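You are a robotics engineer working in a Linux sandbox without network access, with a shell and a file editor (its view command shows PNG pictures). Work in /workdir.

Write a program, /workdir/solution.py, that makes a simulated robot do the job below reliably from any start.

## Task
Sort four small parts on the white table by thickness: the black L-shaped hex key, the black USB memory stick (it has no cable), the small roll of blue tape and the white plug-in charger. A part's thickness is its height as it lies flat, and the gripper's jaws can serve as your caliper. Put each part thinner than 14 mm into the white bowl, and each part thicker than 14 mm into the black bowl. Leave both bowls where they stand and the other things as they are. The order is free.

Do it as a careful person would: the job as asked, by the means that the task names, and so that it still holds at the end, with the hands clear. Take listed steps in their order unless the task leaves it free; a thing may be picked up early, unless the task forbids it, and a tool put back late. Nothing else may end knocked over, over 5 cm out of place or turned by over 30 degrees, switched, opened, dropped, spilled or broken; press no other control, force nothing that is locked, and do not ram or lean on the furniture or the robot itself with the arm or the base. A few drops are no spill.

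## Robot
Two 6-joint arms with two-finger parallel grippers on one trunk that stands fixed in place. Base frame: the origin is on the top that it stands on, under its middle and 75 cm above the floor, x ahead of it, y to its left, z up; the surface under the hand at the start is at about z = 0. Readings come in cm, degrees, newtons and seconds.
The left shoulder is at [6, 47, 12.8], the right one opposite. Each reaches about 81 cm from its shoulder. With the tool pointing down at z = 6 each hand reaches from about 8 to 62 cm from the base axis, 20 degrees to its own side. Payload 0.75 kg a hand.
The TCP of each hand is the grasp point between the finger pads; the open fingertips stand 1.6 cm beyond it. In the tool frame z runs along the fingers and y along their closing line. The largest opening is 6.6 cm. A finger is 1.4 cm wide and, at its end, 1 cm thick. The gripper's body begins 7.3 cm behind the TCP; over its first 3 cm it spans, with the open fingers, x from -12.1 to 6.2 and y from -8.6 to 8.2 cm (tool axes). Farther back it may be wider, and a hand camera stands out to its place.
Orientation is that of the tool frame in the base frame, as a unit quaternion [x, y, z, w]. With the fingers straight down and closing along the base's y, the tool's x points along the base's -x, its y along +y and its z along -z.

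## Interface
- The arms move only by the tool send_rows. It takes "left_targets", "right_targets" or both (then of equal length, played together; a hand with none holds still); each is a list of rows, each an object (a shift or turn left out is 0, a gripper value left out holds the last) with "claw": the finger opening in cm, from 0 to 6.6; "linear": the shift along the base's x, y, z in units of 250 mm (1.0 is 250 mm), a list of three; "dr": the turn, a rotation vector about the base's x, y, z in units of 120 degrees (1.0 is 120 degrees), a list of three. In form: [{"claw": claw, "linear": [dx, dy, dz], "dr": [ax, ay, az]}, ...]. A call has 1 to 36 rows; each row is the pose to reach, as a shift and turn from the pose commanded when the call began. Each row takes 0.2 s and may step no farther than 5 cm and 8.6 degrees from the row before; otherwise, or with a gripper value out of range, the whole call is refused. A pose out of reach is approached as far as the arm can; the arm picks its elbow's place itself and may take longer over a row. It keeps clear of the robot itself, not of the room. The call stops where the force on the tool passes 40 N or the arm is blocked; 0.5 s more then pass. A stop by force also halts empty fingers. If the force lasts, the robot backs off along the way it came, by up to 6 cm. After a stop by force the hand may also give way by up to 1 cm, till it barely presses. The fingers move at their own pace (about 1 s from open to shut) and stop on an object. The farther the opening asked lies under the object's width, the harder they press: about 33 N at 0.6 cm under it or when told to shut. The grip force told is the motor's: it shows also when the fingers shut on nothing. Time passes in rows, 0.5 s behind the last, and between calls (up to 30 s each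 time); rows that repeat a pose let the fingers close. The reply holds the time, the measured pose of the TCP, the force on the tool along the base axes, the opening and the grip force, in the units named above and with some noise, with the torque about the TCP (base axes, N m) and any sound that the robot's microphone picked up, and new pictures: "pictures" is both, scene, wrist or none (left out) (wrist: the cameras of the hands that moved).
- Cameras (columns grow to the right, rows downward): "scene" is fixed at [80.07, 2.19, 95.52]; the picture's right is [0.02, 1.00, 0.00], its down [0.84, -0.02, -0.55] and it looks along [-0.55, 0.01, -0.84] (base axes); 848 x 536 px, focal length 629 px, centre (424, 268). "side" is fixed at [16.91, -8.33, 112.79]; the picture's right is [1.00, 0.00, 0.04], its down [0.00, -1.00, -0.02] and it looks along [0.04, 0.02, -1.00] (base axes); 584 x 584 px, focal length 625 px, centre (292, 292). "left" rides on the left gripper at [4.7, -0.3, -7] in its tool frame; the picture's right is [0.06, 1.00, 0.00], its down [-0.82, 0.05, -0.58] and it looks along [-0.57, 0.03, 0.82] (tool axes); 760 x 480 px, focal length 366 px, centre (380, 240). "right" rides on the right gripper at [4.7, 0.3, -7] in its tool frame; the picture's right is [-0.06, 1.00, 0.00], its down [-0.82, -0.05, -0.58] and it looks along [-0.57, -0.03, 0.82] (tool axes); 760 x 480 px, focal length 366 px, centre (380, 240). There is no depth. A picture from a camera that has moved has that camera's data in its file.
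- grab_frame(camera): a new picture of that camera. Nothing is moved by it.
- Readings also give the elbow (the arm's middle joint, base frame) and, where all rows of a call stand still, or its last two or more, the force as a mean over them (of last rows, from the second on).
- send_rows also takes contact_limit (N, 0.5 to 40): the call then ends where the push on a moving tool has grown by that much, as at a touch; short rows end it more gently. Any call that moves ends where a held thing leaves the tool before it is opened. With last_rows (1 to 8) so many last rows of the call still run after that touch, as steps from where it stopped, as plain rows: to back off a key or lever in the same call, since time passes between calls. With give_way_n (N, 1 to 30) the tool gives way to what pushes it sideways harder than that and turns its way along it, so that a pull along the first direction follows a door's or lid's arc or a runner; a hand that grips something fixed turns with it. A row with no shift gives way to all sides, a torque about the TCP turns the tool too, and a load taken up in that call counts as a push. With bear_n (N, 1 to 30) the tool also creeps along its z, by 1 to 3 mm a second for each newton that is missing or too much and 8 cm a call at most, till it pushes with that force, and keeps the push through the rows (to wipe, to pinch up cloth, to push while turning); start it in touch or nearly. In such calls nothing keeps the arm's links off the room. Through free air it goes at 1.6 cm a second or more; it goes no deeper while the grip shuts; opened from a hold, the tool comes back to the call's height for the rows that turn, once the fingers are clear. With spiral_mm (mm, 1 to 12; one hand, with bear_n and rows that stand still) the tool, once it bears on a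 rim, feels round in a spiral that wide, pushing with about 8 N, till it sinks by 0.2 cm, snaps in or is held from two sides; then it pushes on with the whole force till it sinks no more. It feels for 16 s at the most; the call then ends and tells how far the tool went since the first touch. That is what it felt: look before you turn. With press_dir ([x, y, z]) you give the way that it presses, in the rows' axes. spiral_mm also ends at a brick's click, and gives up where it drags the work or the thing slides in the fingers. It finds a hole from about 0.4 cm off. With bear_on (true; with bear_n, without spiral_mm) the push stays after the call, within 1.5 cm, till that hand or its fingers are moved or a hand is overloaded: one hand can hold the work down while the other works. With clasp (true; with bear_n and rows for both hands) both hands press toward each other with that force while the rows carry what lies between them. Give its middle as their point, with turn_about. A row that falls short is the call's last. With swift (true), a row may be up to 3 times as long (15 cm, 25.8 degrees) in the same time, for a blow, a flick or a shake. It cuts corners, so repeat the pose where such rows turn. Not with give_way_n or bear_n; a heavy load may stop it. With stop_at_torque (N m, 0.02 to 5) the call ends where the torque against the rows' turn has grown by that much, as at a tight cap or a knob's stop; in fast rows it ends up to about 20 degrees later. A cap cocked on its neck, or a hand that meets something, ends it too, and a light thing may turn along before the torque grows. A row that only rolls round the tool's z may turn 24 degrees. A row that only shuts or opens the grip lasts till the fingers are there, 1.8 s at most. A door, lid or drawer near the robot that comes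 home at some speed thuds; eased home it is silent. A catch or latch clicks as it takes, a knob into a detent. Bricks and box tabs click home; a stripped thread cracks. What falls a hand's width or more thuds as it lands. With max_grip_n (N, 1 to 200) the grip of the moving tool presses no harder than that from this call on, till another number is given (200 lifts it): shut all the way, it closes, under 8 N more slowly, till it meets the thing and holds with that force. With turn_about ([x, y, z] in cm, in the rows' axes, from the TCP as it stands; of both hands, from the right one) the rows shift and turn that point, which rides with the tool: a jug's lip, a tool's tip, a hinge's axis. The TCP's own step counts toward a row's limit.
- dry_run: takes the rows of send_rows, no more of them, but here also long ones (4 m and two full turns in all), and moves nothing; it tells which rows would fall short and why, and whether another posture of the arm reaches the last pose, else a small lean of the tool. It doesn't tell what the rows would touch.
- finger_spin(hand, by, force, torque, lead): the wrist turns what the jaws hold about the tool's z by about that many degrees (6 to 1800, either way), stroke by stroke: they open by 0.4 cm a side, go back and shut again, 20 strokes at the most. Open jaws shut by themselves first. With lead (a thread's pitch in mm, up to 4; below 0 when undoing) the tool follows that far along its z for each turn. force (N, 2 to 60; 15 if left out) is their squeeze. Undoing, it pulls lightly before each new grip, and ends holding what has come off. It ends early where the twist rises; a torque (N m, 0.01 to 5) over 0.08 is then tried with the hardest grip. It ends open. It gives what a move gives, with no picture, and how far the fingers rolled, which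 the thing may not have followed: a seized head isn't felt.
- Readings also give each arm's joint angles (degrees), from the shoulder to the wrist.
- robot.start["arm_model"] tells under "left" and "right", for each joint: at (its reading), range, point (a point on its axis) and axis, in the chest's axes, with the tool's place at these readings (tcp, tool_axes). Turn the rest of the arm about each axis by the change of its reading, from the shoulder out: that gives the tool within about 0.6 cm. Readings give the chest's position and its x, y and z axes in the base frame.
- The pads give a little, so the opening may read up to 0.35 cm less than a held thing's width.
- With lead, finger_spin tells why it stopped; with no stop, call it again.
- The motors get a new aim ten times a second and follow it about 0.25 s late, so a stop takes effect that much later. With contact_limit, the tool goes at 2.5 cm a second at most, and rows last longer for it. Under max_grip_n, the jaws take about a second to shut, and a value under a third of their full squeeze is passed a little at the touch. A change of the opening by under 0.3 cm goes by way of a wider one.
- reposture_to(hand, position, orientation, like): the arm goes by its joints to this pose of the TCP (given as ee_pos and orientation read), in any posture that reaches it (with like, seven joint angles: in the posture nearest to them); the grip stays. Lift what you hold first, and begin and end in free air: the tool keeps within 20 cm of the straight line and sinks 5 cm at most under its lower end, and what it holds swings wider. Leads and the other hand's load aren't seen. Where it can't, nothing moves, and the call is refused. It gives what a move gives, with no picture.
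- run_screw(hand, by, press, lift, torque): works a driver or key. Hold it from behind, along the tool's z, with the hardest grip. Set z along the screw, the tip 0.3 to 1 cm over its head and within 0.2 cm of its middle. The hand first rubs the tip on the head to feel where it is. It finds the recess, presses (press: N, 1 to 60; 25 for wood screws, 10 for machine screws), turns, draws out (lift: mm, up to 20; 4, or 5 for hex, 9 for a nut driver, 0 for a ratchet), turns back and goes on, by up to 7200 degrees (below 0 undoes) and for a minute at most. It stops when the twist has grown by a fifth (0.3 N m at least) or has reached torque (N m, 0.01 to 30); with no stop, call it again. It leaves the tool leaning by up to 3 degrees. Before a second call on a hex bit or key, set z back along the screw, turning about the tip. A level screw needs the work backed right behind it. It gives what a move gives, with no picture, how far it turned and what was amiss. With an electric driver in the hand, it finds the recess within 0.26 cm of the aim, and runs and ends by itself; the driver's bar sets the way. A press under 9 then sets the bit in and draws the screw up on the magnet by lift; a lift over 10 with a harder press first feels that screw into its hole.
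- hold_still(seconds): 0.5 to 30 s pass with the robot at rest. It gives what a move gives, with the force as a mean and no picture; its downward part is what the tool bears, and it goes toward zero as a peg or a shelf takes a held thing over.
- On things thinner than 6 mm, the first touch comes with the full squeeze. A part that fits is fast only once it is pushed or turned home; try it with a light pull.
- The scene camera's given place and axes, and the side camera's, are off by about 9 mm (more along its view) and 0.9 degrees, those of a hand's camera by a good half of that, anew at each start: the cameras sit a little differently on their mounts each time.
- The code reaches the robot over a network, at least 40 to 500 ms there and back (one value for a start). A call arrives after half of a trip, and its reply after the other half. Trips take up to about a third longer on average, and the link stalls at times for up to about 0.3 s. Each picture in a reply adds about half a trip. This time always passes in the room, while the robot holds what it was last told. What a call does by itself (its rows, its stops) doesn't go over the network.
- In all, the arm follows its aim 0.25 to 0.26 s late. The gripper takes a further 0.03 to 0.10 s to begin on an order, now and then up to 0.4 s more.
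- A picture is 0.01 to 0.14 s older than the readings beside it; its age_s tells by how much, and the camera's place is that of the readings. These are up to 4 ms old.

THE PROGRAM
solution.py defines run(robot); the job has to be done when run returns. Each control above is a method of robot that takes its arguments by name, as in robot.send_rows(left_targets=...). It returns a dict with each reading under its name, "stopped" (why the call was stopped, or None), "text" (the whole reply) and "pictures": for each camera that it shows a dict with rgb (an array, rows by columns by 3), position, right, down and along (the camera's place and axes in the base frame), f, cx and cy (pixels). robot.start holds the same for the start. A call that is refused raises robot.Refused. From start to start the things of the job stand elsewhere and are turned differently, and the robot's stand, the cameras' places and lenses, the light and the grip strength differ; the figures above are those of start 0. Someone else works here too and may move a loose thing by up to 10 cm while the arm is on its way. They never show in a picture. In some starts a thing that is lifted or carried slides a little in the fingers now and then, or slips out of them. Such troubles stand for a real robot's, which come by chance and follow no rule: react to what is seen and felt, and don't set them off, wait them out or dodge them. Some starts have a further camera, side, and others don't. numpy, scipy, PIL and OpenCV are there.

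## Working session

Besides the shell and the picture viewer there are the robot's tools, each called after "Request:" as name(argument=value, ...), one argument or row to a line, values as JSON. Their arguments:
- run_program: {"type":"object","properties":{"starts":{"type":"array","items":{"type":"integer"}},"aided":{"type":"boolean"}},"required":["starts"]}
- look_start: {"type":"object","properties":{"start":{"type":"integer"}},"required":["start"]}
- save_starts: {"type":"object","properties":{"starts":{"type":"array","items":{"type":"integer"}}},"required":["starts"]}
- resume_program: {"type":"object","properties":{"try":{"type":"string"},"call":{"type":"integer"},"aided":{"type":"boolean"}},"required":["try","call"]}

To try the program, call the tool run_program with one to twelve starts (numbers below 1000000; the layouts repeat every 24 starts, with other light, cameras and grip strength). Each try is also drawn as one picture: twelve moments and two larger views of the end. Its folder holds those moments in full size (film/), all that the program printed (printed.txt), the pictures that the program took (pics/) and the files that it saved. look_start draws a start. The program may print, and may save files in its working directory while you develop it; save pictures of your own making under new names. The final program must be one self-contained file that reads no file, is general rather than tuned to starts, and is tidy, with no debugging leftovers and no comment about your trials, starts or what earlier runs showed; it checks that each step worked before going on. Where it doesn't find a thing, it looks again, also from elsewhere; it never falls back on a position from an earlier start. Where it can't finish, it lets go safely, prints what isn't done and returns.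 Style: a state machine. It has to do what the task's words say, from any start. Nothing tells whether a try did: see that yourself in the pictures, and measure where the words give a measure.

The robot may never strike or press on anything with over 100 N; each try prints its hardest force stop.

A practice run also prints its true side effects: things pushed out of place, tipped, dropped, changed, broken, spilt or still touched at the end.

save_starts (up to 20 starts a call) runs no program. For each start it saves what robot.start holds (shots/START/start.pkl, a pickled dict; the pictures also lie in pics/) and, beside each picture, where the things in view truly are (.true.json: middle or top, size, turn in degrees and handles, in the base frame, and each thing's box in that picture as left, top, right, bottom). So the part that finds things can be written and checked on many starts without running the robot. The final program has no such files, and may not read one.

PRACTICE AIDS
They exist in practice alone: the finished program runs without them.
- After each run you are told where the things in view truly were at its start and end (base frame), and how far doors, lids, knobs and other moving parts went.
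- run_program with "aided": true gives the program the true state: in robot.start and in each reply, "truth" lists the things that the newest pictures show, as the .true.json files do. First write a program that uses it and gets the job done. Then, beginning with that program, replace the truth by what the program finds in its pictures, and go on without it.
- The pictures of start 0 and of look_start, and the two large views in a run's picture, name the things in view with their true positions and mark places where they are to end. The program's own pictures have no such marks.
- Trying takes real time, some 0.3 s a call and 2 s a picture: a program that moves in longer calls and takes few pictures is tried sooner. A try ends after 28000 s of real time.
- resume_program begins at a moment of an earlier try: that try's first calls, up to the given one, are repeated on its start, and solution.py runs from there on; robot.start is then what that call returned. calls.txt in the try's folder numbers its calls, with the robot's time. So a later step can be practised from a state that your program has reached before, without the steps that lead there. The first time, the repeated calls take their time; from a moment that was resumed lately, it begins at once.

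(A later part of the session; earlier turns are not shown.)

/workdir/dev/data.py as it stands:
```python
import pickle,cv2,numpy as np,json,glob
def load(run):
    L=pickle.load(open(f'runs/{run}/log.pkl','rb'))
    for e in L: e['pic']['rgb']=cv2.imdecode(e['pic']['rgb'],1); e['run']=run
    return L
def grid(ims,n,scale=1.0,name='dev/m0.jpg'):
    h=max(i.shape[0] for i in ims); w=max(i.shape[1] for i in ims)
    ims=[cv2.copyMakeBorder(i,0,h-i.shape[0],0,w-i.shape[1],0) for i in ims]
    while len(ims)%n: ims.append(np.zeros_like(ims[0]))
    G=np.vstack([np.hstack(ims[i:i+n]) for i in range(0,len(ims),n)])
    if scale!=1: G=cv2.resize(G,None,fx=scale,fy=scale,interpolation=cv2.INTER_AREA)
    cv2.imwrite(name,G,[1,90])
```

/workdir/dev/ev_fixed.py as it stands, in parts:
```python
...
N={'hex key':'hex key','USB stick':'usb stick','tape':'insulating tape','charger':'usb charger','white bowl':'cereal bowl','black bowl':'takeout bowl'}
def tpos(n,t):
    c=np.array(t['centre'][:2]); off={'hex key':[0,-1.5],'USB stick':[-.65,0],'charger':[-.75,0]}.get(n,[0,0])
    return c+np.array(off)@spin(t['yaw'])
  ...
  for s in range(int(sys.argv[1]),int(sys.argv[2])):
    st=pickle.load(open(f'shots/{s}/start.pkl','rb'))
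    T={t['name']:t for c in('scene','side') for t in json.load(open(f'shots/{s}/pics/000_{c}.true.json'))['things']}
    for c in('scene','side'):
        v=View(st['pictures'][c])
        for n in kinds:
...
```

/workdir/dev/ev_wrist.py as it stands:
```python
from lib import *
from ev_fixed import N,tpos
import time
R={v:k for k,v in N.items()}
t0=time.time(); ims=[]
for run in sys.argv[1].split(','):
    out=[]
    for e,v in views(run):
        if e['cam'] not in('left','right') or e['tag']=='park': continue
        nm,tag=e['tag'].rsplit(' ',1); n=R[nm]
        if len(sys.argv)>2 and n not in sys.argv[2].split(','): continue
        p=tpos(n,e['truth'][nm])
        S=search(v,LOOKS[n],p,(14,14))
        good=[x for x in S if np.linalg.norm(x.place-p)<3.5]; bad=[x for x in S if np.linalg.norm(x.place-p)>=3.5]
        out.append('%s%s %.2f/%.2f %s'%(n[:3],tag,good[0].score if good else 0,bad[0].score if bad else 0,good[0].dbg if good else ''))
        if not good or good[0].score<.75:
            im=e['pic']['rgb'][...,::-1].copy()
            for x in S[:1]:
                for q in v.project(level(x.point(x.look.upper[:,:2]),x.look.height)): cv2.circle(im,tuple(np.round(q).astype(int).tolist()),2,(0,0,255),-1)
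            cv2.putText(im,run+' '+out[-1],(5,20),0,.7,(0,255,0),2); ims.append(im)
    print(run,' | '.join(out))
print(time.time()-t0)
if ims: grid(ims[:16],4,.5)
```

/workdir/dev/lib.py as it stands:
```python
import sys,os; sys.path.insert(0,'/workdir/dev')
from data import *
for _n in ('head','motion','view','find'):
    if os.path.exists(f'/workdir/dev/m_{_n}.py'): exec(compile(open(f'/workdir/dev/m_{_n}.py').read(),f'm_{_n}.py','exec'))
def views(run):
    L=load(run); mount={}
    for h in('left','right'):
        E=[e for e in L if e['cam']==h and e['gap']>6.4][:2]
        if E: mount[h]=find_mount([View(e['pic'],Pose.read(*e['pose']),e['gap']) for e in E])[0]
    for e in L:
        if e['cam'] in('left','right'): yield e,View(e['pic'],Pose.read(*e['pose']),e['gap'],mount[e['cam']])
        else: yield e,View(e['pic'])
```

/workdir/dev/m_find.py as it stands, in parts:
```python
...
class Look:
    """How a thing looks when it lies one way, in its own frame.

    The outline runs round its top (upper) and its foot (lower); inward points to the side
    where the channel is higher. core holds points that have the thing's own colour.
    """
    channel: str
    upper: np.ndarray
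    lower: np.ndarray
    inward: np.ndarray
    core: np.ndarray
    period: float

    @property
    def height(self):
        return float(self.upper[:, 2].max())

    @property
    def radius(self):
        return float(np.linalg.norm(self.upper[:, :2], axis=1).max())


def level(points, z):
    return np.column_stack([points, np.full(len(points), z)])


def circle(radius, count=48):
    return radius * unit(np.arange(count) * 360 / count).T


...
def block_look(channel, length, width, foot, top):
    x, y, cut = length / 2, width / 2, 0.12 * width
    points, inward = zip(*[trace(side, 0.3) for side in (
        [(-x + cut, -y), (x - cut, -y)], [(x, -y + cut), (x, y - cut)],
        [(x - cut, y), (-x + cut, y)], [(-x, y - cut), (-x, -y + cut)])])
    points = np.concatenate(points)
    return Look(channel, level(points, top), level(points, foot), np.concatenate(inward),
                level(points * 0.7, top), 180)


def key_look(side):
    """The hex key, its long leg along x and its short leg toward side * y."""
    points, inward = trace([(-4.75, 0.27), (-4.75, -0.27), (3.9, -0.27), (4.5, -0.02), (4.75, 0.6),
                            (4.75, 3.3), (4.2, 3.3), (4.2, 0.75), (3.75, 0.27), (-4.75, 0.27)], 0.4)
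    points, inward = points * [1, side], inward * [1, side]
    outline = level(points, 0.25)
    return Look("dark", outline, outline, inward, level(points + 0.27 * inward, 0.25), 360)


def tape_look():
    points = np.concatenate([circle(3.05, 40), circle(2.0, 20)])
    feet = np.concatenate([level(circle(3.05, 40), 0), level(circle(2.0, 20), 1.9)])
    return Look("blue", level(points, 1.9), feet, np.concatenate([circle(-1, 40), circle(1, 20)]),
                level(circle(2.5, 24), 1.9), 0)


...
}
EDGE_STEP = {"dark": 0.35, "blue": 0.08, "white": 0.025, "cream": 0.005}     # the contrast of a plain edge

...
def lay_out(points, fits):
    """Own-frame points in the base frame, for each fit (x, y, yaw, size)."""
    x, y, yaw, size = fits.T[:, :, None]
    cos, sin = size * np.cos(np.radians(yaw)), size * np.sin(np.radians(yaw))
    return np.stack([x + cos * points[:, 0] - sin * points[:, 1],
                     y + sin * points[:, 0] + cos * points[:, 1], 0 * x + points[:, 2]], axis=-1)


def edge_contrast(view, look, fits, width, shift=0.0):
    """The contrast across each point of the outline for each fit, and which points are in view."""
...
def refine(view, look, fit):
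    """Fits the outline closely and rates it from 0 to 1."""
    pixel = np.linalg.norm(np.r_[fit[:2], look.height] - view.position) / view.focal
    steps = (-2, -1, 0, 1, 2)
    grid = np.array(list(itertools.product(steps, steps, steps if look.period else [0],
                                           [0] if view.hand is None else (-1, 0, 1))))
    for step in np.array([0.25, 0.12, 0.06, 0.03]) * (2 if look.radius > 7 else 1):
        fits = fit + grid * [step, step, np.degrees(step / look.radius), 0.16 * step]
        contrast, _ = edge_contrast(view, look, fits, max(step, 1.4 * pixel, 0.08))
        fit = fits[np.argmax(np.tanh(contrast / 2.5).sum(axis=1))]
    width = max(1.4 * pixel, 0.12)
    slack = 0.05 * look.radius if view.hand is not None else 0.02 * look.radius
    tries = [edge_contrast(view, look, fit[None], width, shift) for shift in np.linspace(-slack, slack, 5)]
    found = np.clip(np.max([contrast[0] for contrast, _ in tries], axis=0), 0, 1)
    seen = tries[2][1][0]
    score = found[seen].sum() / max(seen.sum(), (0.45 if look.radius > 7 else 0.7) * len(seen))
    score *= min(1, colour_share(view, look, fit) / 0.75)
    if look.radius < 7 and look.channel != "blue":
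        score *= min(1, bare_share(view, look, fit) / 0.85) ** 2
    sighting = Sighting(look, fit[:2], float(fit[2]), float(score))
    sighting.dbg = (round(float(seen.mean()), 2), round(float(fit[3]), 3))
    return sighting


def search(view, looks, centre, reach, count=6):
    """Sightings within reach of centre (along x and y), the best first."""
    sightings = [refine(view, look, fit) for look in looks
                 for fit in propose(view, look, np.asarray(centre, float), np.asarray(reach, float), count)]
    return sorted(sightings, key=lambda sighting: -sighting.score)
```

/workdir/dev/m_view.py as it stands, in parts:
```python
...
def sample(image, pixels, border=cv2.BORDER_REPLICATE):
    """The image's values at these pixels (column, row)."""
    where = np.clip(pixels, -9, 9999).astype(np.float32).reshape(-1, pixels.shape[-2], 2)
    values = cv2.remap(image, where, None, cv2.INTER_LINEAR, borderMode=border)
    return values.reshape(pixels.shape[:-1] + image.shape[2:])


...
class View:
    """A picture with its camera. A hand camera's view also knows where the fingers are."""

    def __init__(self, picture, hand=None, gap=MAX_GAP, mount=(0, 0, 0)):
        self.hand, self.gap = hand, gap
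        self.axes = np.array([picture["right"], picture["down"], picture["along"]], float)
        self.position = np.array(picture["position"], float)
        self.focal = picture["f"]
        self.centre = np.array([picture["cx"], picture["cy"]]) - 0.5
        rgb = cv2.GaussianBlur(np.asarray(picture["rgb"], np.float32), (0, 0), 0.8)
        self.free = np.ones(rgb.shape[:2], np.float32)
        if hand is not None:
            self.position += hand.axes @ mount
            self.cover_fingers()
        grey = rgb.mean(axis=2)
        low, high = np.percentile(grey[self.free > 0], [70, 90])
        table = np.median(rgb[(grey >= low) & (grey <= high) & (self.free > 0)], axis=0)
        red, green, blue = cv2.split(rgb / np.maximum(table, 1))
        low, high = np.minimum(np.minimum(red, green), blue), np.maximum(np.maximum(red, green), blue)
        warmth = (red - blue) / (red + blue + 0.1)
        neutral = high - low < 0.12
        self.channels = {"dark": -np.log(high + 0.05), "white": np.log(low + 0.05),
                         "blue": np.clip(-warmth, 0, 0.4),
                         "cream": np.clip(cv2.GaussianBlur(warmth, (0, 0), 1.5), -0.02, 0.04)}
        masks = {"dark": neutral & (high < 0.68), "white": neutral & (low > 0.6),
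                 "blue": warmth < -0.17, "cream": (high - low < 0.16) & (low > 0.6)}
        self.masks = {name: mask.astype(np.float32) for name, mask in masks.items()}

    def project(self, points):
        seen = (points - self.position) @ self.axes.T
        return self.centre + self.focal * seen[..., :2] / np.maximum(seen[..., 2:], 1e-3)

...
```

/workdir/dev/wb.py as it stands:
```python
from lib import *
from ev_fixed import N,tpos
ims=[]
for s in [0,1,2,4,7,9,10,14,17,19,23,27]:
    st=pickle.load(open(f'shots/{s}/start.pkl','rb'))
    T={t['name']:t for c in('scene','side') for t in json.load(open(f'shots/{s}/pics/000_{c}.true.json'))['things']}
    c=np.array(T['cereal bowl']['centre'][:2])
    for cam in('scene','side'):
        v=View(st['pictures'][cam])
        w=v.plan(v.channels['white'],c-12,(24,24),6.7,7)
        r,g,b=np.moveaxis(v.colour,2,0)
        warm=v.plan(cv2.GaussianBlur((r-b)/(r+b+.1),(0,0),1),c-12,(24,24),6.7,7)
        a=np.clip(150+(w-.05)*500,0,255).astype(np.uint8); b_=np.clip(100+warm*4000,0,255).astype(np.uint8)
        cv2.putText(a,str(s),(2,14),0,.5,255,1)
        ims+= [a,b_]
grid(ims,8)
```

View /workdir/dev/m0.jpg

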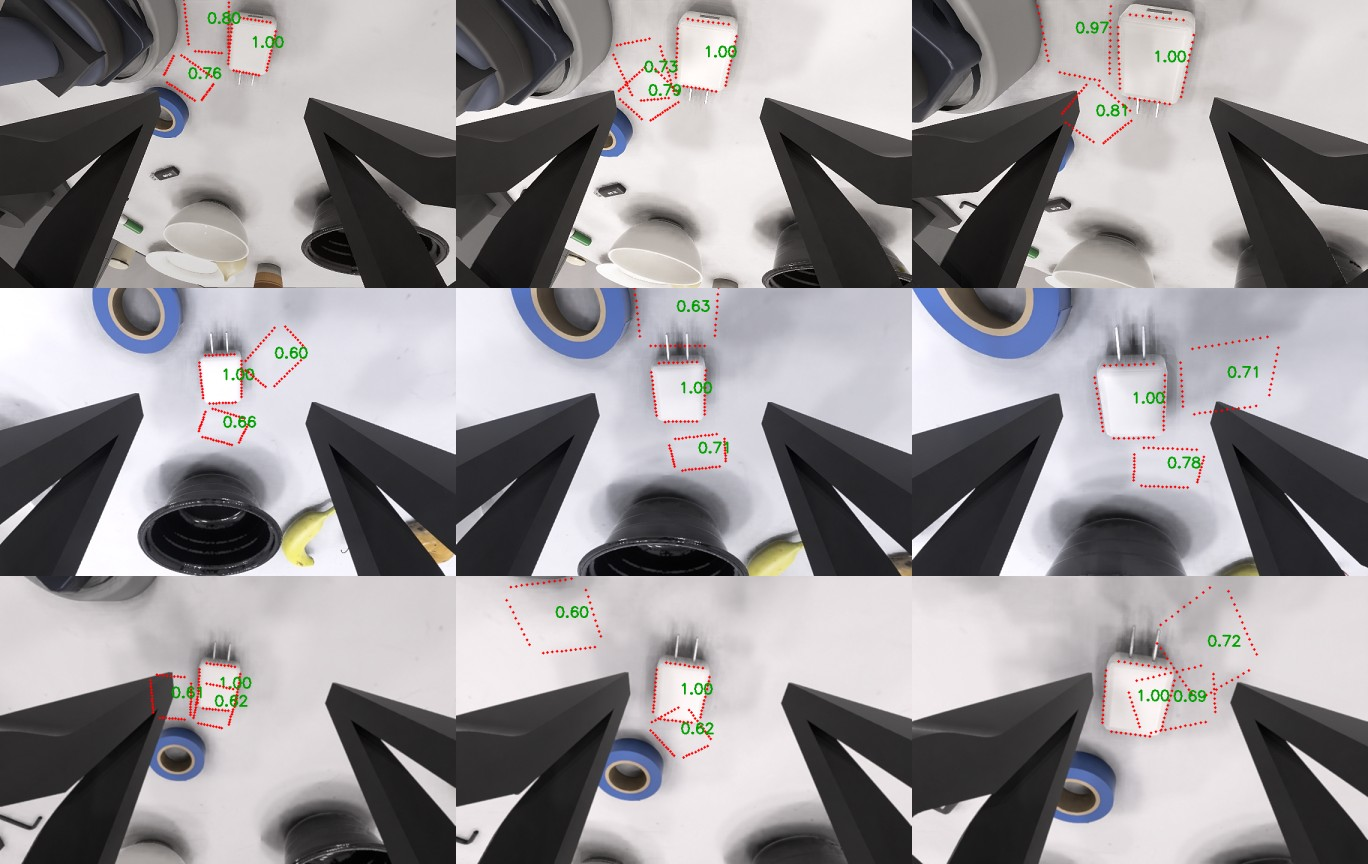

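```bash
cd /workdir; cat > dev/ch.py <<'E'
from lib import *
from ev_fixed import N,tpos
n='charger'; look=LOOKS[n][0]
def feat(v,x):
    fit=np.r_[x.place,x.yaw,x.dbg[1]]
    pixel=np.linalg.norm(np.r_[fit[:2],look.height]-v.position)/v.focal
    width=max(1.4*pixel,.12); sl=(.05 if v.hand is not None else .02)*look.radius
    c=np.max([edge_contrast(v,look,fit[None],width,s)[0][0] for s in np.linspace(-sl,sl,5)],axis=0)*.025
    seen=edge_contrast(v,look,fit[None],width)[1][0]
    core=np.median(sample(v.channels['white'],v.project(lay_out(look.core,fit[None])[0])))
    ring=np.percentile(sample(v.channels['white'],v.project(lay_out(look.upper-1.5*level(look.inward,0),fit[None])[0])),75)
    warm=np.median(sample(v.channels['cream'],v.project(lay_out(look.core,fit[None])[0])))
    return np.r_[x.score,np.percentile(c[seen] if seen.any() else [0],[15,50]),core-ring,core,warm]
def rep(name,G,B):
    G=np.array(G);B=np.array(B); np.set_printoptions(precision=3,suppress=True,linewidth=150)
    print(name,len(G),len(B),'score p15 p50 core-ring core warm'); print(np.percentile(G,[0,5,15,50,100],axis=0)); print(np.percentile(B,[0,50,85,95,100],axis=0))
G=[];B=[]
for run in '005_start5,005_start33,005_start4'.split(','):
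    for e,v in views(run):
        if e['cam'] not in('left','right') or not e['tag'].startswith(N[n]): continue
        p=tpos(n,e['truth'][N[n]])
        S=search(v,LOOKS[n],p,(14,14)); G.append(feat(v,S[0])); B+=[feat(v,x) for x in S[1:] if x.score>.5]
rep('wrist',G,B)
G=[];B=[]
for s in range(40):
    st=pickle.load(open(f'shots/{s}/start.pkl','rb'))
    T={t['name']:t for c in('scene','side') for t in json.load(open(f'shots/{s}/pics/000_{c}.true.json'))['things']}
    p=tpos(n,T[N[n]])
    for c in('scene','side'):
        v=View(st['pictures'][c]); S=search(v,LOOKS[n],(25,-2),(30,45))
        g=[x for x in S if np.linalg.norm(x.place-p)<4.5]
        if g: G.append(feat(v,g[0]))
        B+=[feat(v,x) for x in S if np.linalg.norm(x.place-p)>=4.5 and x.score>.6]
rep('fixed',G,B)
pickle.dump((G,B),open('/tmp/gb.pkl','wb'))
E
OMP_NUM_THREADS=1 python3 dev/ch.py
```

```text
wrist 9 34 score p15 p50 core-ring core warm
[[1.    0.088 0.225 0.068 0.041 0.003]
 [1.    0.099 0.226 0.07  0.053 0.004]
 [1.    0.116 0.227 0.075 0.074 0.004]
 [1.    0.135 0.238 0.101 0.087 0.006]
 [1.    0.192 0.351 0.148 0.104 0.015]]
[[ 0.515 -0.     0.009 -0.165 -0.197 -0.011]
 [ 0.618  0.005  0.024 -0.012 -0.013 -0.001]
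 [ 0.768  0.014  0.045  0.036  0.023  0.004]
 [ 0.807  0.021  0.096  0.051  0.045  0.006]
 [ 0.968  0.052  0.134  0.152  0.084  0.007]]
fixed 80 166 score p15 p50 core-ring core warm
[[ 0.096  0.001  0.086 -0.012 -0.044 -0.02 ]
 [ 0.669  0.038  0.118  0.009  0.025 -0.014]
 [ 0.941  0.075  0.155  0.057  0.049 -0.007]
 [ 1.     0.117  0.217  0.099  0.098  0.001]
 [ 1.     0.29   0.549  0.239  0.16   0.015]]
[[ 0.6   -0.002  0.014 -0.214 -0.41  -0.016]
 [ 0.771  0.012  0.05   0.04   0.036  0.005]
 [ 0.873  0.02   0.124  0.082  0.09   0.011]
 [ 0.907  0.027  0.17   0.138  0.112  0.015]
 [ 0.974  0.186  0.586  0.965  0.158  0.031]]
```

```bash
cd /workdir; cat > dev/m_head.py <<'E'
"""Sorts four small parts into two bowls by their measured thickness.

The fixed cameras give leads, a hand camera confirms them and guides the hand, and the jaws
take the measure. Lengths are in cm and angles in degrees, in the base frame unless noted.
"""
import itertools
from collections import Counter
from dataclasses import dataclass, field
from enum import Enum, auto

import cv2
import numpy as np
from scipy import fft, ndimage
from scipy.spatial.transform import Rotation
E
cat > dev/m_motion.py <<'E'

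# --------------------------------------------------------------------------------------
# Poses and the room that the hand needs
# --------------------------------------------------------------------------------------

FINGERS_DOWN = Rotation.from_quat([0, 1, 0, 0])
MAX_GAP = 6.6
TIPS = np.array([0, 0, 1.6])        # these three in the tool frame
WRIST = np.array([0, 0, -20.0])
LENS = np.array([4.7, 0, -7.0])
REACH = 58.5                        # shoulder to wrist, with the elbow still bent
MAX_ROLL = 155.0                    # the wrist's turn against the arm's heading


def wrap(angle):
    return (angle + 180.0) % 360.0 - 180.0


def unit(angle):
    return np.array([np.cos(np.radians(angle)), np.sin(np.radians(angle))])


def bearing(vector):
    return float(np.degrees(np.arctan2(vector[1], vector[0])))


def spin(angle):
    """The plane rotation by this angle, for row vectors."""
    return np.array([unit(angle), unit(angle + 90)])


def apart(a, b):
    """The distance between two places as seen from above."""
    return float(np.hypot(a[0] - b[0], a[1] - b[1]))


@dataclass
class Pose:
    """A TCP pose. The hand camera faces along yaw; the fingertips lean toward lean."""
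    place: np.ndarray
    yaw: float
    lean: np.ndarray = field(default_factory=lambda: np.zeros(2))

    def __post_init__(self):
        self.place = np.array(self.place, float)
        self.turn = (Rotation.from_rotvec([self.lean[1], -self.lean[0], 0], degrees=True)
                     * Rotation.from_rotvec([0, 0, self.yaw], degrees=True) * FINGERS_DOWN)
        self.axes = self.turn.as_matrix()

    @staticmethod
    def read(place, quaternion):
        turn = Rotation.from_quat(quaternion)
        fingers = turn.apply([0, 0, 1])
        lean = np.degrees(np.arccos(np.clip(-fingers[2], -1, 1))) * unit(bearing(fingers))
        upright = Rotation.from_rotvec([-lean[1], lean[0], 0], degrees=True) * turn
        return Pose(place, bearing(upright.apply([-1, 0, 0])), lean)

    def point(self, in_tool):
        return self.place + np.asarray(in_tool) @ self.axes.T

    def shifted(self, by):
        return Pose(self.place + by, self.yaw, self.lean)

    def raised(self, by):
        return self.shifted([0, 0, by])

    def at_least(self, height):
        return self.raised(max(0.0, height - self.place[2]))

    def tip_height(self, gap):
        """The height of the lowest corner of the fingertips."""
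        corners = [TIPS + (x, y, 0) for x in (-0.4, 0.4) for y in (-gap / 2, gap / 2)]
        return float(self.point(corners)[:, 2].min())


def hand_points(gap):
    """Points on the skin of the fingers, the rail, the camera mounts and the wrist (tool frame)."""
    points = []
    for z, width, thickness in ((1.6, 0.5, 0.3), (0, 0.8, 1.0), (-2.5, 1.4, 1.8), (-5, 2.0, 2.6)):
        points += [(x, side * (gap / 2 + y), z)
                   for x in (-width, width) for side in (-1, 1) for y in (0, thickness)]
    points += itertools.product((-3, 0, 3), (-8.6, -6, -3, 0, 3, 6, 8.6), (-7.5, -10.3))
    points += itertools.product((-12.1, -9, -6), (-3, 0, 3), (-8.5, -12))
    points += itertools.product((4.6, 6.2), (-1.2, 1.2), (-7, -9))
    points += itertools.product((-3, 3), (-3, 3), (-14, -20))
    return np.array(points, float)


@dataclass
class Post:
    """An upright round obstacle; its radius runs from foot to top."""
    centre: np.ndarray
    foot: float
    top: float
    height: float
    hollow: bool = False

    def distance(self, points):
        radial = np.linalg.norm(points[..., :2] - self.centre, axis=-1)
        wall = np.array([self.top - self.foot, self.height])
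        offset = np.stack([radial - self.foot, points[..., 2]], axis=-1)
        along = np.clip(offset @ wall / (wall @ wall), 0, 1)
        to_wall = np.linalg.norm(offset - along[..., None] * wall, axis=-1)
        if self.hollow:
            return to_wall
        inside = offset[..., 0] < wall[0] * np.clip(points[..., 2] / self.height, 0, 1)
        return np.where(inside, np.maximum(points[..., 2] - self.height, -to_wall), to_wall)


@dataclass
class Rod:
    """An obstacle round a line segment."""
    start: np.ndarray
    end: np.ndarray
    radius: float

    def distance(self, points):
        line = self.end - self.start
        along = np.clip((points - self.start) @ line / (line @ line), 0, 1)
        return np.linalg.norm(points - self.start - along[..., None] * line, axis=-1) - self.radius


def robot_body(shoulders):
    """The robot's fixed parts: the mast with its foot, and the arms' bases."""
    body = [Post(np.zeros(2), 4.9, 4.9, 4.5), Post(np.zeros(2), 4.2, 2.2, 10.5),
            Rod(np.array([0, 0, 8.0]), np.array([-17, 0, 60.0]), 1.8)]
    for shoulder in shoulders:
        body += [Post(shoulder[:2], 10.0, 10.0, 1.0), Post(shoulder[:2], 7.0, 7.0, 9.0),
                 Post(shoulder[:2], 7.0, 4.0, 17.0)]
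    return body


def clearance(poses, points, obstacles):
    """For each pose, the least distance from these tool-frame points to any obstacle."""
    cloud = np.array([pose.point(points) for pose in poses])
    return np.min([np.full(len(poses), 99.0)]
                  + [obstacle.distance(cloud).min(axis=1) for obstacle in obstacles], axis=0)


def hidden(eye, points, obstacles):
    """Which of the points an obstacle hides from the eye."""
    rays = points + np.geomspace(0.003, 1, 40)[:, None, None] * (eye - points)
    return np.any([obstacle.distance(rays) < 0 for obstacle in obstacles], axis=(0, 1))


# --------------------------------------------------------------------------------------
# One arm
# --------------------------------------------------------------------------------------

class Setback(Exception):
    """A step did not work out."""


class Arm:
    def __init__(self, robot, name):
        self.robot, self.name = robot, name
        start = robot.start
        self.shoulder = np.add(start["arm_model"][name]["point"][1], start["chest position"])
        self.reply = start
        self.aim = self.pose            # the pose last commanded
        self.mount = np.zeros(3)        # how far the camera sits off its given place (tool frame)

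    @property
    def pose(self):
        return Pose.read(self.reply[self.name + "_ee_pos"], self.reply[self.name + "_orientation"])

    @property
    def gap(self):
        return self.reply[self.name + "_finger_gap"]

    def heading(self, place):
        return bearing(place[:2] - self.shoulder[:2])

    def roll(self, pose):
        return wrap(pose.yaw - self.heading(pose.place))

    def stretch(self, pose):
        return float(np.linalg.norm(pose.point(WRIST) - self.shoulder))

    def eased(self, pose):
        """The pose, with the fingers leaning outward as far as the reach demands."""
        outward = unit(self.heading(pose.place))
        while self.stretch(pose) > REACH and pose.lean @ outward < 40:
            pose = Pose(pose.place, pose.yaw, pose.lean + 3 * outward)
        return pose

    def between(self, a, b, step):
        """Evenly spaced poses after a up to b, swinging round the shoulder."""
        def polar(pose):
            heading = self.heading(pose.place)
            return np.r_[apart(pose.place, self.shoulder), heading, pose.place[2],
                         self.roll(pose), pose.lean @ spin(-heading)]

        first, change = polar(a), polar(b) - polar(a)
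        arc = np.radians(change[1]) * max(first[0], first[0] + change[0])
        length = np.linalg.norm([change[0], arc, change[2]])
        turn = abs(change[1] + change[3]) + np.linalg.norm(change[4:]) + 0.7 * abs(change[1])
        count = int(np.ceil(max(length / step, turn / 8.0, 1)))
        poses = []
        for share in np.arange(1, count + 1) / count:
            radius, heading, z, roll, *lean = first + share * change
            place = np.r_[self.shoulder[:2] + radius * unit(heading), z]
            poses.append(Pose(place, heading + roll, lean @ spin(heading)))
        return poses

    def path(self, waypoints, step=4.0):
        corners = [self.aim, *waypoints]
        return [pose for a, b in zip(corners, corners[1:]) for pose in self.between(a, b, step)]

    def rows(self, poses, gap):
        claw = {} if gap is None else {"claw": float(np.clip(gap, 0, MAX_GAP))}
        rows = [{"linear": ((pose.place - self.aim.place) / 25).tolist(),
                 "dr": ((pose.turn * self.aim.turn.inv()).as_rotvec(degrees=True) / 120).tolist(),
                 **claw} for pose in poses]
        return {self.name + "_targets": rows}

    def send(self, poses, gap=None, **options):
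        """Plays the poses, in calls short enough to turn by less than half a turn."""
        for first in range(0, len(poses), 21):
            batch = poses[first:first + 21]
            try:
                self.reply = self.robot.send_rows(**self.rows(batch, gap), **options)
            except self.robot.Refused as refusal:
                raise Setback(f"a move was refused: {refusal}") from refusal
            if self.reply["stopped"] or "out of reach" in self.reply["text"]:
                self.aim = self.pose
                raise Setback(f"a move ended early: {self.reply['stopped'] or 'out of reach'}")
            self.aim = batch[-1]
        if "bear_n" in options or np.linalg.norm(self.aim.place - self.pose.place) > 3.0:
            self.aim = self.pose

    def move(self, *waypoints, gap=None, step=4.0):
        poses = self.path(waypoints, step)
        self.send(poses + poses[-1:], gap)

    def nudge(self, target, gap=None):
        """Moves by the difference between the target and the measured pose."""
        now = self.pose
        self.move(Pose(self.aim.place + target.place - now.place,
                       self.aim.yaw + wrap(target.yaw - now.yaw),
                       self.aim.lean + target.lean - now.lean), gap=gap, step=1.5)

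    def set_gap(self, gap):
        self.send([self.aim] * 2, gap)

    def touch(self):
        """Lowers the fingertips gently until they rest on something; returns their height."""
        height = self.pose.tip_height(self.gap)
        for rows in (10, 4, 4, 4, 4, 4):
            self.send([self.aim] * rows, bear_n=4, press_dir=[0, 0, -1])
            before, height = height, self.pose.tip_height(self.gap)
            if rows < 10 and before - height < 0.06:
                return height
        raise Setback("the fingertips found no rest")

    def can_reach(self, waypoints, gap):
        """Asks the robot whether it can run through these poses without meeting itself."""
        poses = self.path(waypoints, step=12.0)
        poses = poses[::-1][::len(poses) // 36 + 1][::-1]
        try:
            return "fall short" not in self.robot.dry_run(**self.rows(poses, gap))["text"]
        except self.robot.Refused:
            return False
E
cat > dev/exp1.py <<'E'

def run(robot):
    arms={h:Arm(robot,h) for h in('left','right')}
    T={t['name']:t for t in robot.start['truth']}
    def rd(a): r=a.reply; return '%s F%s g%.2f t%.1f'%(np.round(a.pose.point(TIPS),2),np.round(r.get(a.name+'_mean force',r[a.name+'_force'])),a.gap,r['time_s'])
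    for a in arms.values(): a.move(Pose([30,a.shoulder[1],28],0))
    for h,p in(('right',(22,-40)),('right',(17,-8)),('left',(22,8))):
        a=arms[h]; p=np.array(p,float)
        for d in ([0,0],[3,0],[-3,0],[0,3],[0,-3],[5,3],[6,0],[0,6],[0,-6],[-5,0]):
            if min(apart(p+d,t['centre'])-max(t.get('size',[20])[:2])/2 for t in T.values())>3: p=p+d;break
        g=Pose([*p,4.6],a.heading(p))
        a.move(g.raised(12),g.raised(1),gap=0); a.nudge(g); print(h,p,rd(a))
        for rows in(10,4,4):
            a.send([a.aim]*rows,bear_n=4,press_dir=[0,0,-1]); print('  ',rows,rd(a))
        if p[1]<-30: print(a.reply['text'][:700])
        a.send([a.aim]*4); print('   still',rd(a))
        a.move(a.aim.raised(3),gap=4); print('   up',rd(a))
        for rows in(15,4):
            a.send([a.aim]*rows,bear_n=4,press_dir=[0,0,-1]); print('  ',rows,rd(a))
        a.send([a.aim]*5,gap=0,bear_n=4,press_dir=[0,0,-1]); print('   shut',rd(a))
        a.move(a.aim.raised(12)); print('   up',rd(a))
        if p[1]>-30: a.move(Pose([30,a.shoulder[1],28],0))
E
cat dev/m_head.py dev/m_motion.py dev/exp1.py > solution.py
```

```text
(no output)
```

Request:
run_program(
  starts=[0,5],
  aided=true,
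)

```text
start 0: the program ran to its end; ended at 78 s after 37 calls; force stops 0; side effects: none; picture: runs/007_start0/film.png
truly, at the start (base frame, cm): usb stick middle [12.7, -24.9, 0.5], turned -52.0 degrees; cereal bowl middle [32.3, -24.8, 3.4], turned -9.0 degrees; usb charger middle [22.4, -5.9, 1.2], turned -150.0 degrees; takeout bowl middle [46.2, -4.1, 3.5], turned 100.0 degrees; insulating tape middle [5.9, -12.7, 1.0], turned -40.0 degrees; hex key middle [17.6, -36.8, 0.3], turned -45.0 degrees; potato middle [29.9, 45.9, 2.6], turned 70.0 degrees; wide usb plug middle [24.6, 58.8, 0.3], turned -140.0 degrees; raisin bagel middle [41.0, 34.3, 1.9]; marker pen middle [25.7, -48.0, 0.9], turned 0.0 degrees; onion middle [46.7, -30.0, 3.9], turned 10.0 degrees; chilli middle [40.9, 22.8, 0.9], turned 0.0 degrees; cross screwdriver middle [31.0, 76.0, 1.5], turned 8.0 degrees; dinner plate middle [53.7, -50.0, 1.3], turned 0.0 degrees; long usb cable middle [53.8, 67.0, 0.2]
truly, at the end (base frame, cm): usb stick middle [12.7, -24.9, 0.5], turned -52.0 degrees; cereal bowl middle [32.3, -24.8, 3.4], turned -9.0 degrees; usb charger middle [22.4, -5.9, 1.2], turned -150.0 degrees; takeout bowl middle [46.2, -4.1, 3.5], turned 100.0 degrees; insulating tape middle [5.9, -12.7, 1.0], turned -40.0 degrees; hex key middle [17.6, -36.8, 0.3], turned -45.0 degrees; potato middle [29.9, 45.9, 2.6], turned 70.0 degrees; marker pen middle [25.7, -48.0, 0.9], turned 0.0 degrees; wide usb plug middle [24.6, 58.8, 0.3], turned -140.0 degrees; raisin bagel middle [41.0, 34.3, 1.9]; onion middle [46.7, -30.0, 3.9], turned 10.0 degrees; dinner plate middle [53.7, -50.0, 1.3], turned 0.0 degrees; chilli middle [40.9, 22.8, 0.9], turned 0.0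 degrees; cross screwdriver middle [31.0, 76.0, 1.5], turned 8.0 degrees; long usb cable middle [53.8, 67.0, 0.2]; paper cup middle [60.7, -28.0, 5.6], turned 0.0 degrees
right [ 27. -37.] [ 26.87 -36.98   3.03] F[2. 0. 7.] g0.00 t6.7
   10 [ 26.88 -36.95   1.99] F[ 2. -0.  8.] g0.00 t9.4
   4 [ 26.91 -36.94   1.51] F[2. 1. 7.] g0.00 t11.0
   4 [ 26.89 -36.96   1.1 ] F[1. 1. 8.] g0.00 t12.5
time_s: 12.5
left_ee_pos: [30.03, 46.92, 27.67]
left_orientation: [0.001, 1.0, 0.001, -0.008]
left_force: [6.4, 0.6, 2.0]
left_mean force: [7.39, 0.69, 3.42]
left_wrist_torque: [0.0, 0.24, -0.04]
left_finger_gap: 6.6
left_grasp_force: 0.1
left_joint angles: [0.3, -21.2, 0.0, 102.1, -0.1, 100.0, 0.1]
left_elbow: [0.77, 47.03, 42.87]
right_ee_pos: [26.89, -36.96, 2.7]
right_orientation: [-0.221, 0.975, 0.001, 0.0]
right_force: [1.3, -1.1, 7.1]
right_mean force: [1.45, 1.08, 7.63]
right_wrist_torque: [-0.07, 0.38, 0.0]
right_finger_gap: 0.0
right_grasp_force: 25.9
right_joint angles: [25.6, -8.5, 0.0, 142.1, 0.2, 46.4, -0.1]
right_elbow: [7.49, -46.01, 43.54]
right joints allow a turn about the
   still [ 26.86 -36.98   1.04] F[ 1. -0.  7.] g0.00 t14.0
   up [ 26.17 -37.31   3.13] F[ -1.  -0. -10.] g4.01 t15.2
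   15 [ 26.87 -37.04   2.33] F[1. 2. 3.] g4.01 t18.9
   4 [ 26.91 -37.02   1.88] F[2. 1. 7.] g4.01 t20.4
   shut [ 26.9  -37.03   1.35] F[2. 1. 7.] g0.02 t22.8
   up [ 26.35 -37.21  12.27] F[ 2. -0. -9.] g0.02 t24.3
right [14. -8.] [14.04 -7.96  2.87] F[1. 3. 7.] g0.02 t29.3
   10 [14.03 -8.06  0.87] F[1. 4. 6.] g0.02 t32.1
   4 [14.02 -8.04  0.1 ] F[1. 3. 6.] g0.02 t33.6
   4 [14.03 -7.98 -0.19] F[ 1.  3. 12.] g0.02 t35.1
   still [14.04 -7.98 -0.19] F[ 1.  4. 17.] g0.02 t36.7
   up [14.   -8.83  0.63] F[-0. -3. -9.] g4.03 t37.8
   15 [14.13 -7.98 -0.15] F[2. 5. 4.] g3.98 t41.5
   4 [14.13 -7.98 -0.14] F[2. 3. 8.] g3.98 t43.1
   shut [13.98 -7.99 -0.18] F[ 0.  0. 10.] g0.00 t45.2
   up [13.81 -8.44  9.88] F[-2. -2. -9.] g0.00 t46.7
left [22.  8.] [21.94  8.11  2.98] F[0. 2. 5.] g0.00 t56.7
   10 [21.92  7.99  0.86] F[ 2. -2.  6.] g0.00 t59.5
   4 [21.92  8.    0.16] F[ 2. -3.  8.] g0.00 t61.0
   4 [21.92  8.    0.17] F[ 1.  1. 10.] g0.00 t62.5
   still [21.92  8.01  0.17] F[1. 1. 7.] g0.00 t64.1
   up [21.68  8.85  1.25] F[ 0.  2. -9.] g3.99 t65.2
   15 [21.96  7.98  0.24] F[ 3. -5.  3.] g3.98 t68.9
   4 [21.96  7.98  0.25] F[ 2. -3. 10.] g3.98 t70.5
   shut [21.82  8.    0.15] F[ 1. -2. 11.] g0.01 t72.8
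   up [21.67  8.44  9.97] F[-1.  1. -9.] g0.01 t74.3

start 5: the program ran to its end; ended at 73 s after 37 calls; force stops 0; side effects: none; picture: runs/007_start5/film.png
truly, at the start (base frame, cm): usb stick middle [18.5, -14.9, 0.5], turned -95.0 degrees; cereal bowl middle [30.8, -14.0, 3.4], turned 0.0 degrees; usb charger middle [9.1, 7.9, 1.2], turned -40.0 degrees; takeout bowl middle [39.0, 8.7, 3.5], turned -151.0 degrees; insulating tape middle [9.6, -5.1, 1.0], turned 85.0 degrees; hex key middle [17.0, -32.0, 0.3], turned -167.0 degrees; raisin bagel middle [41.0, 44.3, 1.9]; marker pen middle [24.8, -38.0, 0.9], turned 0.0 degrees; chilli middle [40.9, 32.8, 0.9], turned 0.0 degrees; dinner plate middle [52.8, -40.0, 1.3], turned 0.0 degrees; onion middle [45.8, -20.0, 3.9], turned 10.0 degrees; banana middle [44.5, 24.2, 1.6]; paper cup middle [59.8, -18.0, 5.6], turned 0.0 degrees; long usb cable middle [53.8, 77.0, 0.2]
truly, at the end (base frame, cm): usb stick middle [18.5, -14.9, 0.5], turned -95.0 degrees; cereal bowl middle [30.8, -14.0, 3.4], turned 0.0 degrees; usb charger middle [9.1, 7.9, 1.2], turned -40.0 degrees; takeout bowl middle [39.0, 8.7, 3.5], turned -151.0 degrees; insulating tape middle [9.6, -5.1, 1.0], turned 85.0 degrees; hex key middle [17.0, -32.0, 0.3], turned -167.0 degrees; raisin bagel middle [41.0, 44.3, 1.9]; marker pen middle [24.8, -38.0, 0.9], turned 0.0 degrees; chilli middle [40.9, 32.8, 0.9], turned 0.0 degrees; dinner plate middle [52.8, -40.0, 1.3], turned 0.0 degrees; banana middle [44.5, 24.2, 1.6]; onion middle [45.8, -20.0, 3.9], turned 10.0 degrees
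right [ 22. -40.] [ 22.02 -39.94   2.98] F[1. 0. 8.] g0.00 t6.8
   10 [ 21.99 -39.96   2.47] F[ 1. -1.  8.] g0.00 t9.4
   4 [ 22.03 -39.93   2.27] F[ 1. -0.  8.] g0.00 t10.8
   4 [ 22.02 -39.95   1.98] F[ 1. -0.  8.] g0.00 t12.2
time_s: 12.2
left_ee_pos: [30.28, 47.05, 28.0]
left_orientation: [0.0, 1.0, 0.001, -0.004]
left_force: [6.1, -0.8, 0.9]
left_mean force: [6.5, -0.93, 1.71]
left_wrist_torque: [-0.01, -0.17, 0.02]
left_finger_gap: 6.6
left_grasp_force: 0.0
left_joint angles: [-0.1, -20.9, 0.0, 101.2, -0.1, 100.1, -0.2]
left_elbow: [0.95, 47.19, 42.81]
right_ee_pos: [22.02, -39.96, 3.58]
right_orientation: [-0.205, 0.979, 0.002, -0.001]
right_force: [0.4, 0.2, 7.2]
right_mean force: [0.62, -0.22, 7.82]
right_wrist_torque: [-0.12, 0.41, 0.0]
right_finger_gap: 0.0
right_grasp_force: 25.7
right_joint angles: [23.5, -21.4, 0.0, 151.5, 0.3, 50.0, -0.5]
right_elbow: [0.98, -49.21, 43.08]
right joints allow a turn ab
   still [ 21.98 -39.97   1.96] F[ 1. -0.  8.] g0.00 t13.6
   up [ 21.58 -40.28   4.22] F[  1.   2. -11.] g4.00 t14.5
   15 [ 22.17 -40.05   3.53] F[0. 0. 4.] g4.00 t18.1
   4 [ 22.13 -40.06   3.22] F[ 0. -0.  8.] g4.00 t19.5
   shut [ 22.14 -40.05   2.98] F[ 0. -0.  8.] g0.04 t21.5
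   up [ 21.94 -40.02  14.13] F[ 1.  2. -9.] g0.04 t22.8
right [17. -8.] [16.93 -7.98  2.91] F[1. 2. 6.] g0.04 t27.4
   10 [16.92 -8.01  0.81] F[1. 3. 6.] g0.04 t30.0
   4 [16.93 -8.03 -0.05] F[1. 2. 6.] g0.04 t31.3
   4 [16.92 -8.02 -0.16] F[ 1.  3. 12.] g0.04 t32.7
   still [16.92 -8.02 -0.16] F[ 1.  2. 13.] g0.04 t34.1
   up [16.56 -8.75  0.91] F[-1. -1. -9.] g4.01 t35.1
   15 [16.87 -7.97 -0.09] F[1. 4. 4.] g3.97 t38.7
   4 [16.86 -7.97 -0.09] F[-1.  1.  9.] g3.98 t40.0
   shut [17.   -8.01 -0.17] F[ 1.  2. 11.] g0.01 t42.0
   up [16.84 -8.4   9.72] F[-0. -1. -8.] g0.01 t43.4
left [22.  8.] [22.    7.94  2.98] F[-1. -1.  5.] g0.00 t52.9
   10 [21.99  7.95  0.73] F[ 1. -2.  6.] g0.00 t55.5
   4 [21.99  7.92 -0.04] F[ 1. -2.  6.] g0.00 t56.9
   4 [21.99  7.92 -0.04] F[ 1. -2.  9.] g0.00 t58.2
   still [21.99  7.92 -0.04] F[ 1. -2.  9.] g0.00 t59.6
   up [21.67  8.43  1.14] F[-0.  0. -8.] g4.00 t60.6
   15 [ 2.192e+01  7.890e+00 -2.000e-02] F[ 1. -4.  4.] g3.97 t64.2
   4 [ 2.192e+01  7.890e+00 -1.000e-02] F[-0. -1.  9.] g3.97 t65.6
   shut [22.03  8.05 -0.03] F[-2.  5. 10.] g0.02 t67.7
   up [21.98  8.18 10.1 ] F[ 0. -0. -8.] g0.02 t69.1
```

```bash
cd /workdir; python3 - <<'E'
p='dev/m_motion.py'; s=open(p).read()
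a=s.index('    def touch(self):'); b=s.index('    def can_reach')
s=s[:a]+'''    def touch(self, target, gap):
        """Sinks in small steps toward the target till the fingertips rest; returns their height."""
        self.move(self.aim.raised(-0.9), gap=gap)
        stalled = 0.0
        while stalled < 0.55:
            before = self.pose.place
            above = before[2] - target.place[2]
            if above < -1.5:
                raise Setback("the fingertips met nothing")
            step = 0.7 if above > 1.4 else 0.3
            aside = 0.8 * (target.place - before)[:2] * (above > 0.8 and not stalled)
            self.move(self.aim.shifted([*aside, -step]))
            stalled = stalled + step if before[2] - self.pose.place[2] < 0.25 * step else 0.0
        height = self.pose.tip_height(gap)
        self.move(self.aim.raised(stalled))
        return height

'''+s[b:]
s=s.replace('''        if "bear_n" in options or np.linalg.norm(self.aim.place - self.pose.place) > 3.0:''','''        if np.linalg.norm(self.aim.place - self.pose.place) > 3.5:''')
s=s.replace("def send(self, poses, gap=None, **options):","def send(self, poses, gap=None):").replace("**self.rows(batch, gap), **options)","**self.rows(batch, gap))")
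open(p,'w').write(s)

p='dev/m_view.py'; s=open(p).read()
s=s.replace('''    def __init__(self, picture, hand=None, gap=MAX_GAP, mount=(0, 0, 0)):
        self.hand, self.gap = hand, gap''','''    def __init__(self, picture, body, hand=None, gap=MAX_GAP, mount=(0, 0, 0)):
        self.body, self.hand, self.gap = body, hand, gap''')
open(p,'w').write(s)

p='dev/m_find.py'; s=open(p).read()
s=s.replace('''@dataclass
class Look:''','''@dataclass
class Grip:
    """Where the jaws take a thing, in its own frame: they close along across, over width."""
    point: tuple
    across: float
    width: float
    cost: float = 0.0


@dataclass
class Look:''')
s=s.replace('''    period: float

''','''    period: float
    grips: list = field(default_factory=list)

''')
s=s.replace('''                level(points * 0.7, top), 180)''','''                level(points * 0.7, top), 180, [Grip((0, 0), 90, width)])''')
s=s.replace('''    return Look("dark", outline, outline, inward, level(points + 0.27 * inward, 0.25), 360)''',
'''    grips = [Grip((x, 0), 90, 0.55, 0.4 * abs(x - 1)) for x in (-3.5, -2, -0.5, 1, 2.5)]
    grips.append(Grip((4.48, 2.0 * side), 0, 0.55, 2.0))
    return Look("dark", outline, outline, inward, level(points + 0.27 * inward, 0.25), 360, grips)''')
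s=s.replace('''                level(circle(2.5, 24), 1.9), 0)''','''                level(circle(2.5, 24), 1.9), 0,
                [Grip(2.4 * unit(angle), angle, 1.35) for angle in range(0, 360, 20)])''')
s=s.replace('EDGE_STEP = {"dark": 0.35, "blue": 0.08, "white": 0.025,','EDGE_STEP = {"dark": 0.5, "blue": 0.08, "white": 0.09,')
s=s.replace('''    seen = tries[2][1][0]
''','''    seen = tries[2][1][0] & ~hidden(view.position, lay_out(look.upper, fit[None])[0], view.body)
''')
s=s.replace("(0.45 if look.radius > 7 else 0.7)","(0.4 if look.radius > 7 else 0.6)")
open(p,'w').write(s)
p='dev/lib.py'; s=open(p).read()
s=s.replace("def views(run):","BODY=robot_body([np.array([6,47,12.8]),np.array([6,-47,12.8])])\ndef views(run):").replace("View(e['pic'],","View(e['pic'],BODY,").replace("View(e['pic'])","View(e['pic'],BODY)")
open(p,'w').write(s)
for p in('dev/ev_fixed.py','dev/ch.py','dev/wb.py'):
    s=open(p).read().replace("View(st['pictures'][c])","View(st['pictures'][c],BODY)").replace("View(st['pictures'][cam])","View(st['pictures'][cam],BODY)"); open(p,'w').write(s)
E
export OMP_NUM_THREADS=1; (python3 dev/ev_fixed.py 0 40 | cut -c1-700 > /tmp/f.txt &  python3 dev/ev_wrist.py 005_start5,005_start33,006_start30,006_start4; wait); cat /tmp/f.txt
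```

```text
005_start5 hex15 1.00/0.45 (1.0, 1.024) | hex9 1.00/0.46 (1.0, 1.014) | hex5 1.00/0.46 (0.88, 1.016) | USB15 1.00/0.41 (1.0, 0.976) | USB9 1.00/0.35 (1.0, 1.006) | USB5 1.00/0.34 (1.0, 1.006) | tap15 1.00/0.00 (1.0, 1.016) | tap9 1.00/0.00 (1.0, 1.006) | tap5 1.00/0.00 (0.75, 1.0) | whifar 0.74/0.53 (0.54, 1.042) | whinear 1.00/0.48 (0.46, 0.958) | cha15 0.98/0.46 (1.0, 0.989) | cha9 0.99/0.41 (1.0, 0.984) | cha5 0.99/0.72 (1.0, 0.986) | blafar 1.00/0.00 (0.52, 1.0) | blanear 0.83/0.00 (0.33, 0.99)
005_start33 hex15 0.98/0.65 (1.0, 0.96) | hex9 1.00/0.76 (1.0, 1.03) | hex5 0.86/0.92 (0.52, 0.974) | USB15 1.00/0.00 (1.0, 1.006) | USB9 1.00/0.00 (1.0, 1.006) | USB5 1.00/0.00 (1.0, 1.006) | tap15 1.00/0.00 (1.0, 1.006) | tap9 1.00/0.00 (1.0, 1.006) | tap5 1.00/0.00 (0.8, 0.994) | whifar 0.76/0.41 (0.48, 0.987) | whinear 0.97/0.00 (0.4, 1.01) | cha15 1.00/0.45 (1.0, 0.994) | cha9 1.00/0.53 (1.0, 0.984) | cha5 0.95/0.43 (1.0, 0.974) | blafar 1.00/0.00 (0.52, 0.981) | blanear 0.94/0.00 (0.38, 0.981)
006_start30 hex15 1.00/0.49 (1.0, 1.011) | hex9 1.00/0.46 (1.0, 1.01) | hex5 1.00/0.69 (0.89, 1.006) | USB15 1.00/0.14 (1.0, 1.006) | USB9 1.00/0.06 (1.0, 1.006) | USB5 1.00/0.05 (1.0, 1.006) | tap15 1.00/0.00 (0.75, 0.994) | tap9 1.00/0.00 (0.83, 1.019) | tap5 0.89/0.00 (0.53, 0.974) | whifar 0.99/0.58 (0.5, 1.029) | whinear 0.99/0.38 (0.4, 0.99) | cha15 0.00/0.00  | cha9 0.00/0.00  | cha5 0.00/0.00  | blafar 0.00/0.00  | blanear 0.00/0.00 
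006_start4 hex15 0.85/0.37 (0.8, 1.016) | hex9 0.79/0.39 (0.83, 0.994) | hex5 0.82/0.86 (0.84, 0.965) | USB15 1.00/0.22 (1.0, 1.006) | USB9 1.00/0.09 (1.0, 1.006) | USB5 1.00/0.00 (1.0, 1.006) | tap15 1.00/0.00 (1.0, 1.019) | tap9 1.00/0.00 (1.0, 1.016) | tap5 1.00/0.00 (1.0, 1.016) | whifar 0.99/0.00 (0.69, 0.99) | whinear 1.00/0.00 (0.52, 0.981) | cha15 1.00/0.48 (1.0, 0.994) | cha9 1.00/0.56 (1.0, 0.974) | cha5 1.00/0.37 (1.0, 0.965) | blafar 0.97/0.00 (0.54, 0.882) | blanear 0.99/0.00 (0.42, 0.981)
32.492292404174805
190.15476036071777
hex key true [0.48 0.96 1.   1.  ] false [0.37 0.45 0.59 0.95] err [1.1 2.5 4.5]
    [(27, 'scene', 0.48, 0.95, [14.0, -21.0])]
USB stick true [0.   0.96 0.98 1.  ] false [0.36 0.71 0.85 0.89] err [1.  2.5 4.9]
    [(37, 'scene', 0, 0.16, [3.0, 39.0])]
tape true [0.67 1.   1.   1.  ] false [0.   0.   0.   0.17] err [1.1 2.5 3.8]
    []
charger true [0.09 0.78 0.95 1.  ] false [0.47 0.61 0.67 0.77] err [1.1 2.9 4.2]
    [(14, 'scene', 0.31, 0.59, [-3.0, 36.0]), (19, 'scene', 0.47, 0.4, [36.0, 17.0]), (23, 'scene', 0.37, 0.7, [50.0, -30.0]), (25, 'side', 0.09, 0.22, [57.0, -25.0]), (35, 'scene', 0.74, 0.77, [41.0, -11.0])]
white bowl true [0.   0.43 0.67 0.73] false [0.4  0.47 0.61 0.98] err [1.2 2.7 3.3]
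    [(6, 'scene', 0.43, 0.35, [34.0, -19.0]), (10, 'side', 0.68, 0.64, [37.0, 34.0]), (11, 'side', 0.4, 0.4, [41.0, 45.0]), (14, 'scene', 0.42, 0.52, [25.0, 41.0]), (16, 'side', 0, 0.34, [42.0, 44.0]), (17, 'scene', 0.63, 0.65, [29.0, -9.0]), (18, 'scene', 0, 0.6, [59.0, -26.0]), (22, 'side', 0.69, 0.68, [62.0, -24.0]), (25, 'side', 0.54, 0.46, [38.0, 40.0]), (27, 'scene', 0, 0.7, [35.0, -23.0]), (29, 'scene', 0, 0.65, [24.0, -3.0]), (29, 'side', 0.68, 0.98, [51.0, -36.0]), (30, 'side', 0.57, 0.34, [42.0, 25.0]), (34, 'scene', 0, 0.53, [33.0, -28.0]), (35, 'side', 0, 0.48, [39.0, 45.0])]
black bowl true [0.54 0.73 0.85 0.9 ] false [0.63 0.68 0.7  0.79] err [1.3 3.1 4.6]
    [(1, 'side', 0.54, 0.67, [18.0, 42.0]), (12, 'side', 0.61, 0.7, [7.0, -42.0]), (17, 'scene', 0.59, 0.42, [43.0, 24.0]), (19, 'side', 0.69, 0.69, [5.0, -42.0]), (25, 'side', 0.62, 0.73, [7.0, -41.0]), (31, 'scene', 0.82, 0.79, [10.0, 45.0]), (31, 'side', 0.54, 0.61, [8.0, -43.0]), (36, 'side', 0.64, 0.67, [6.0, -40.0])]
```

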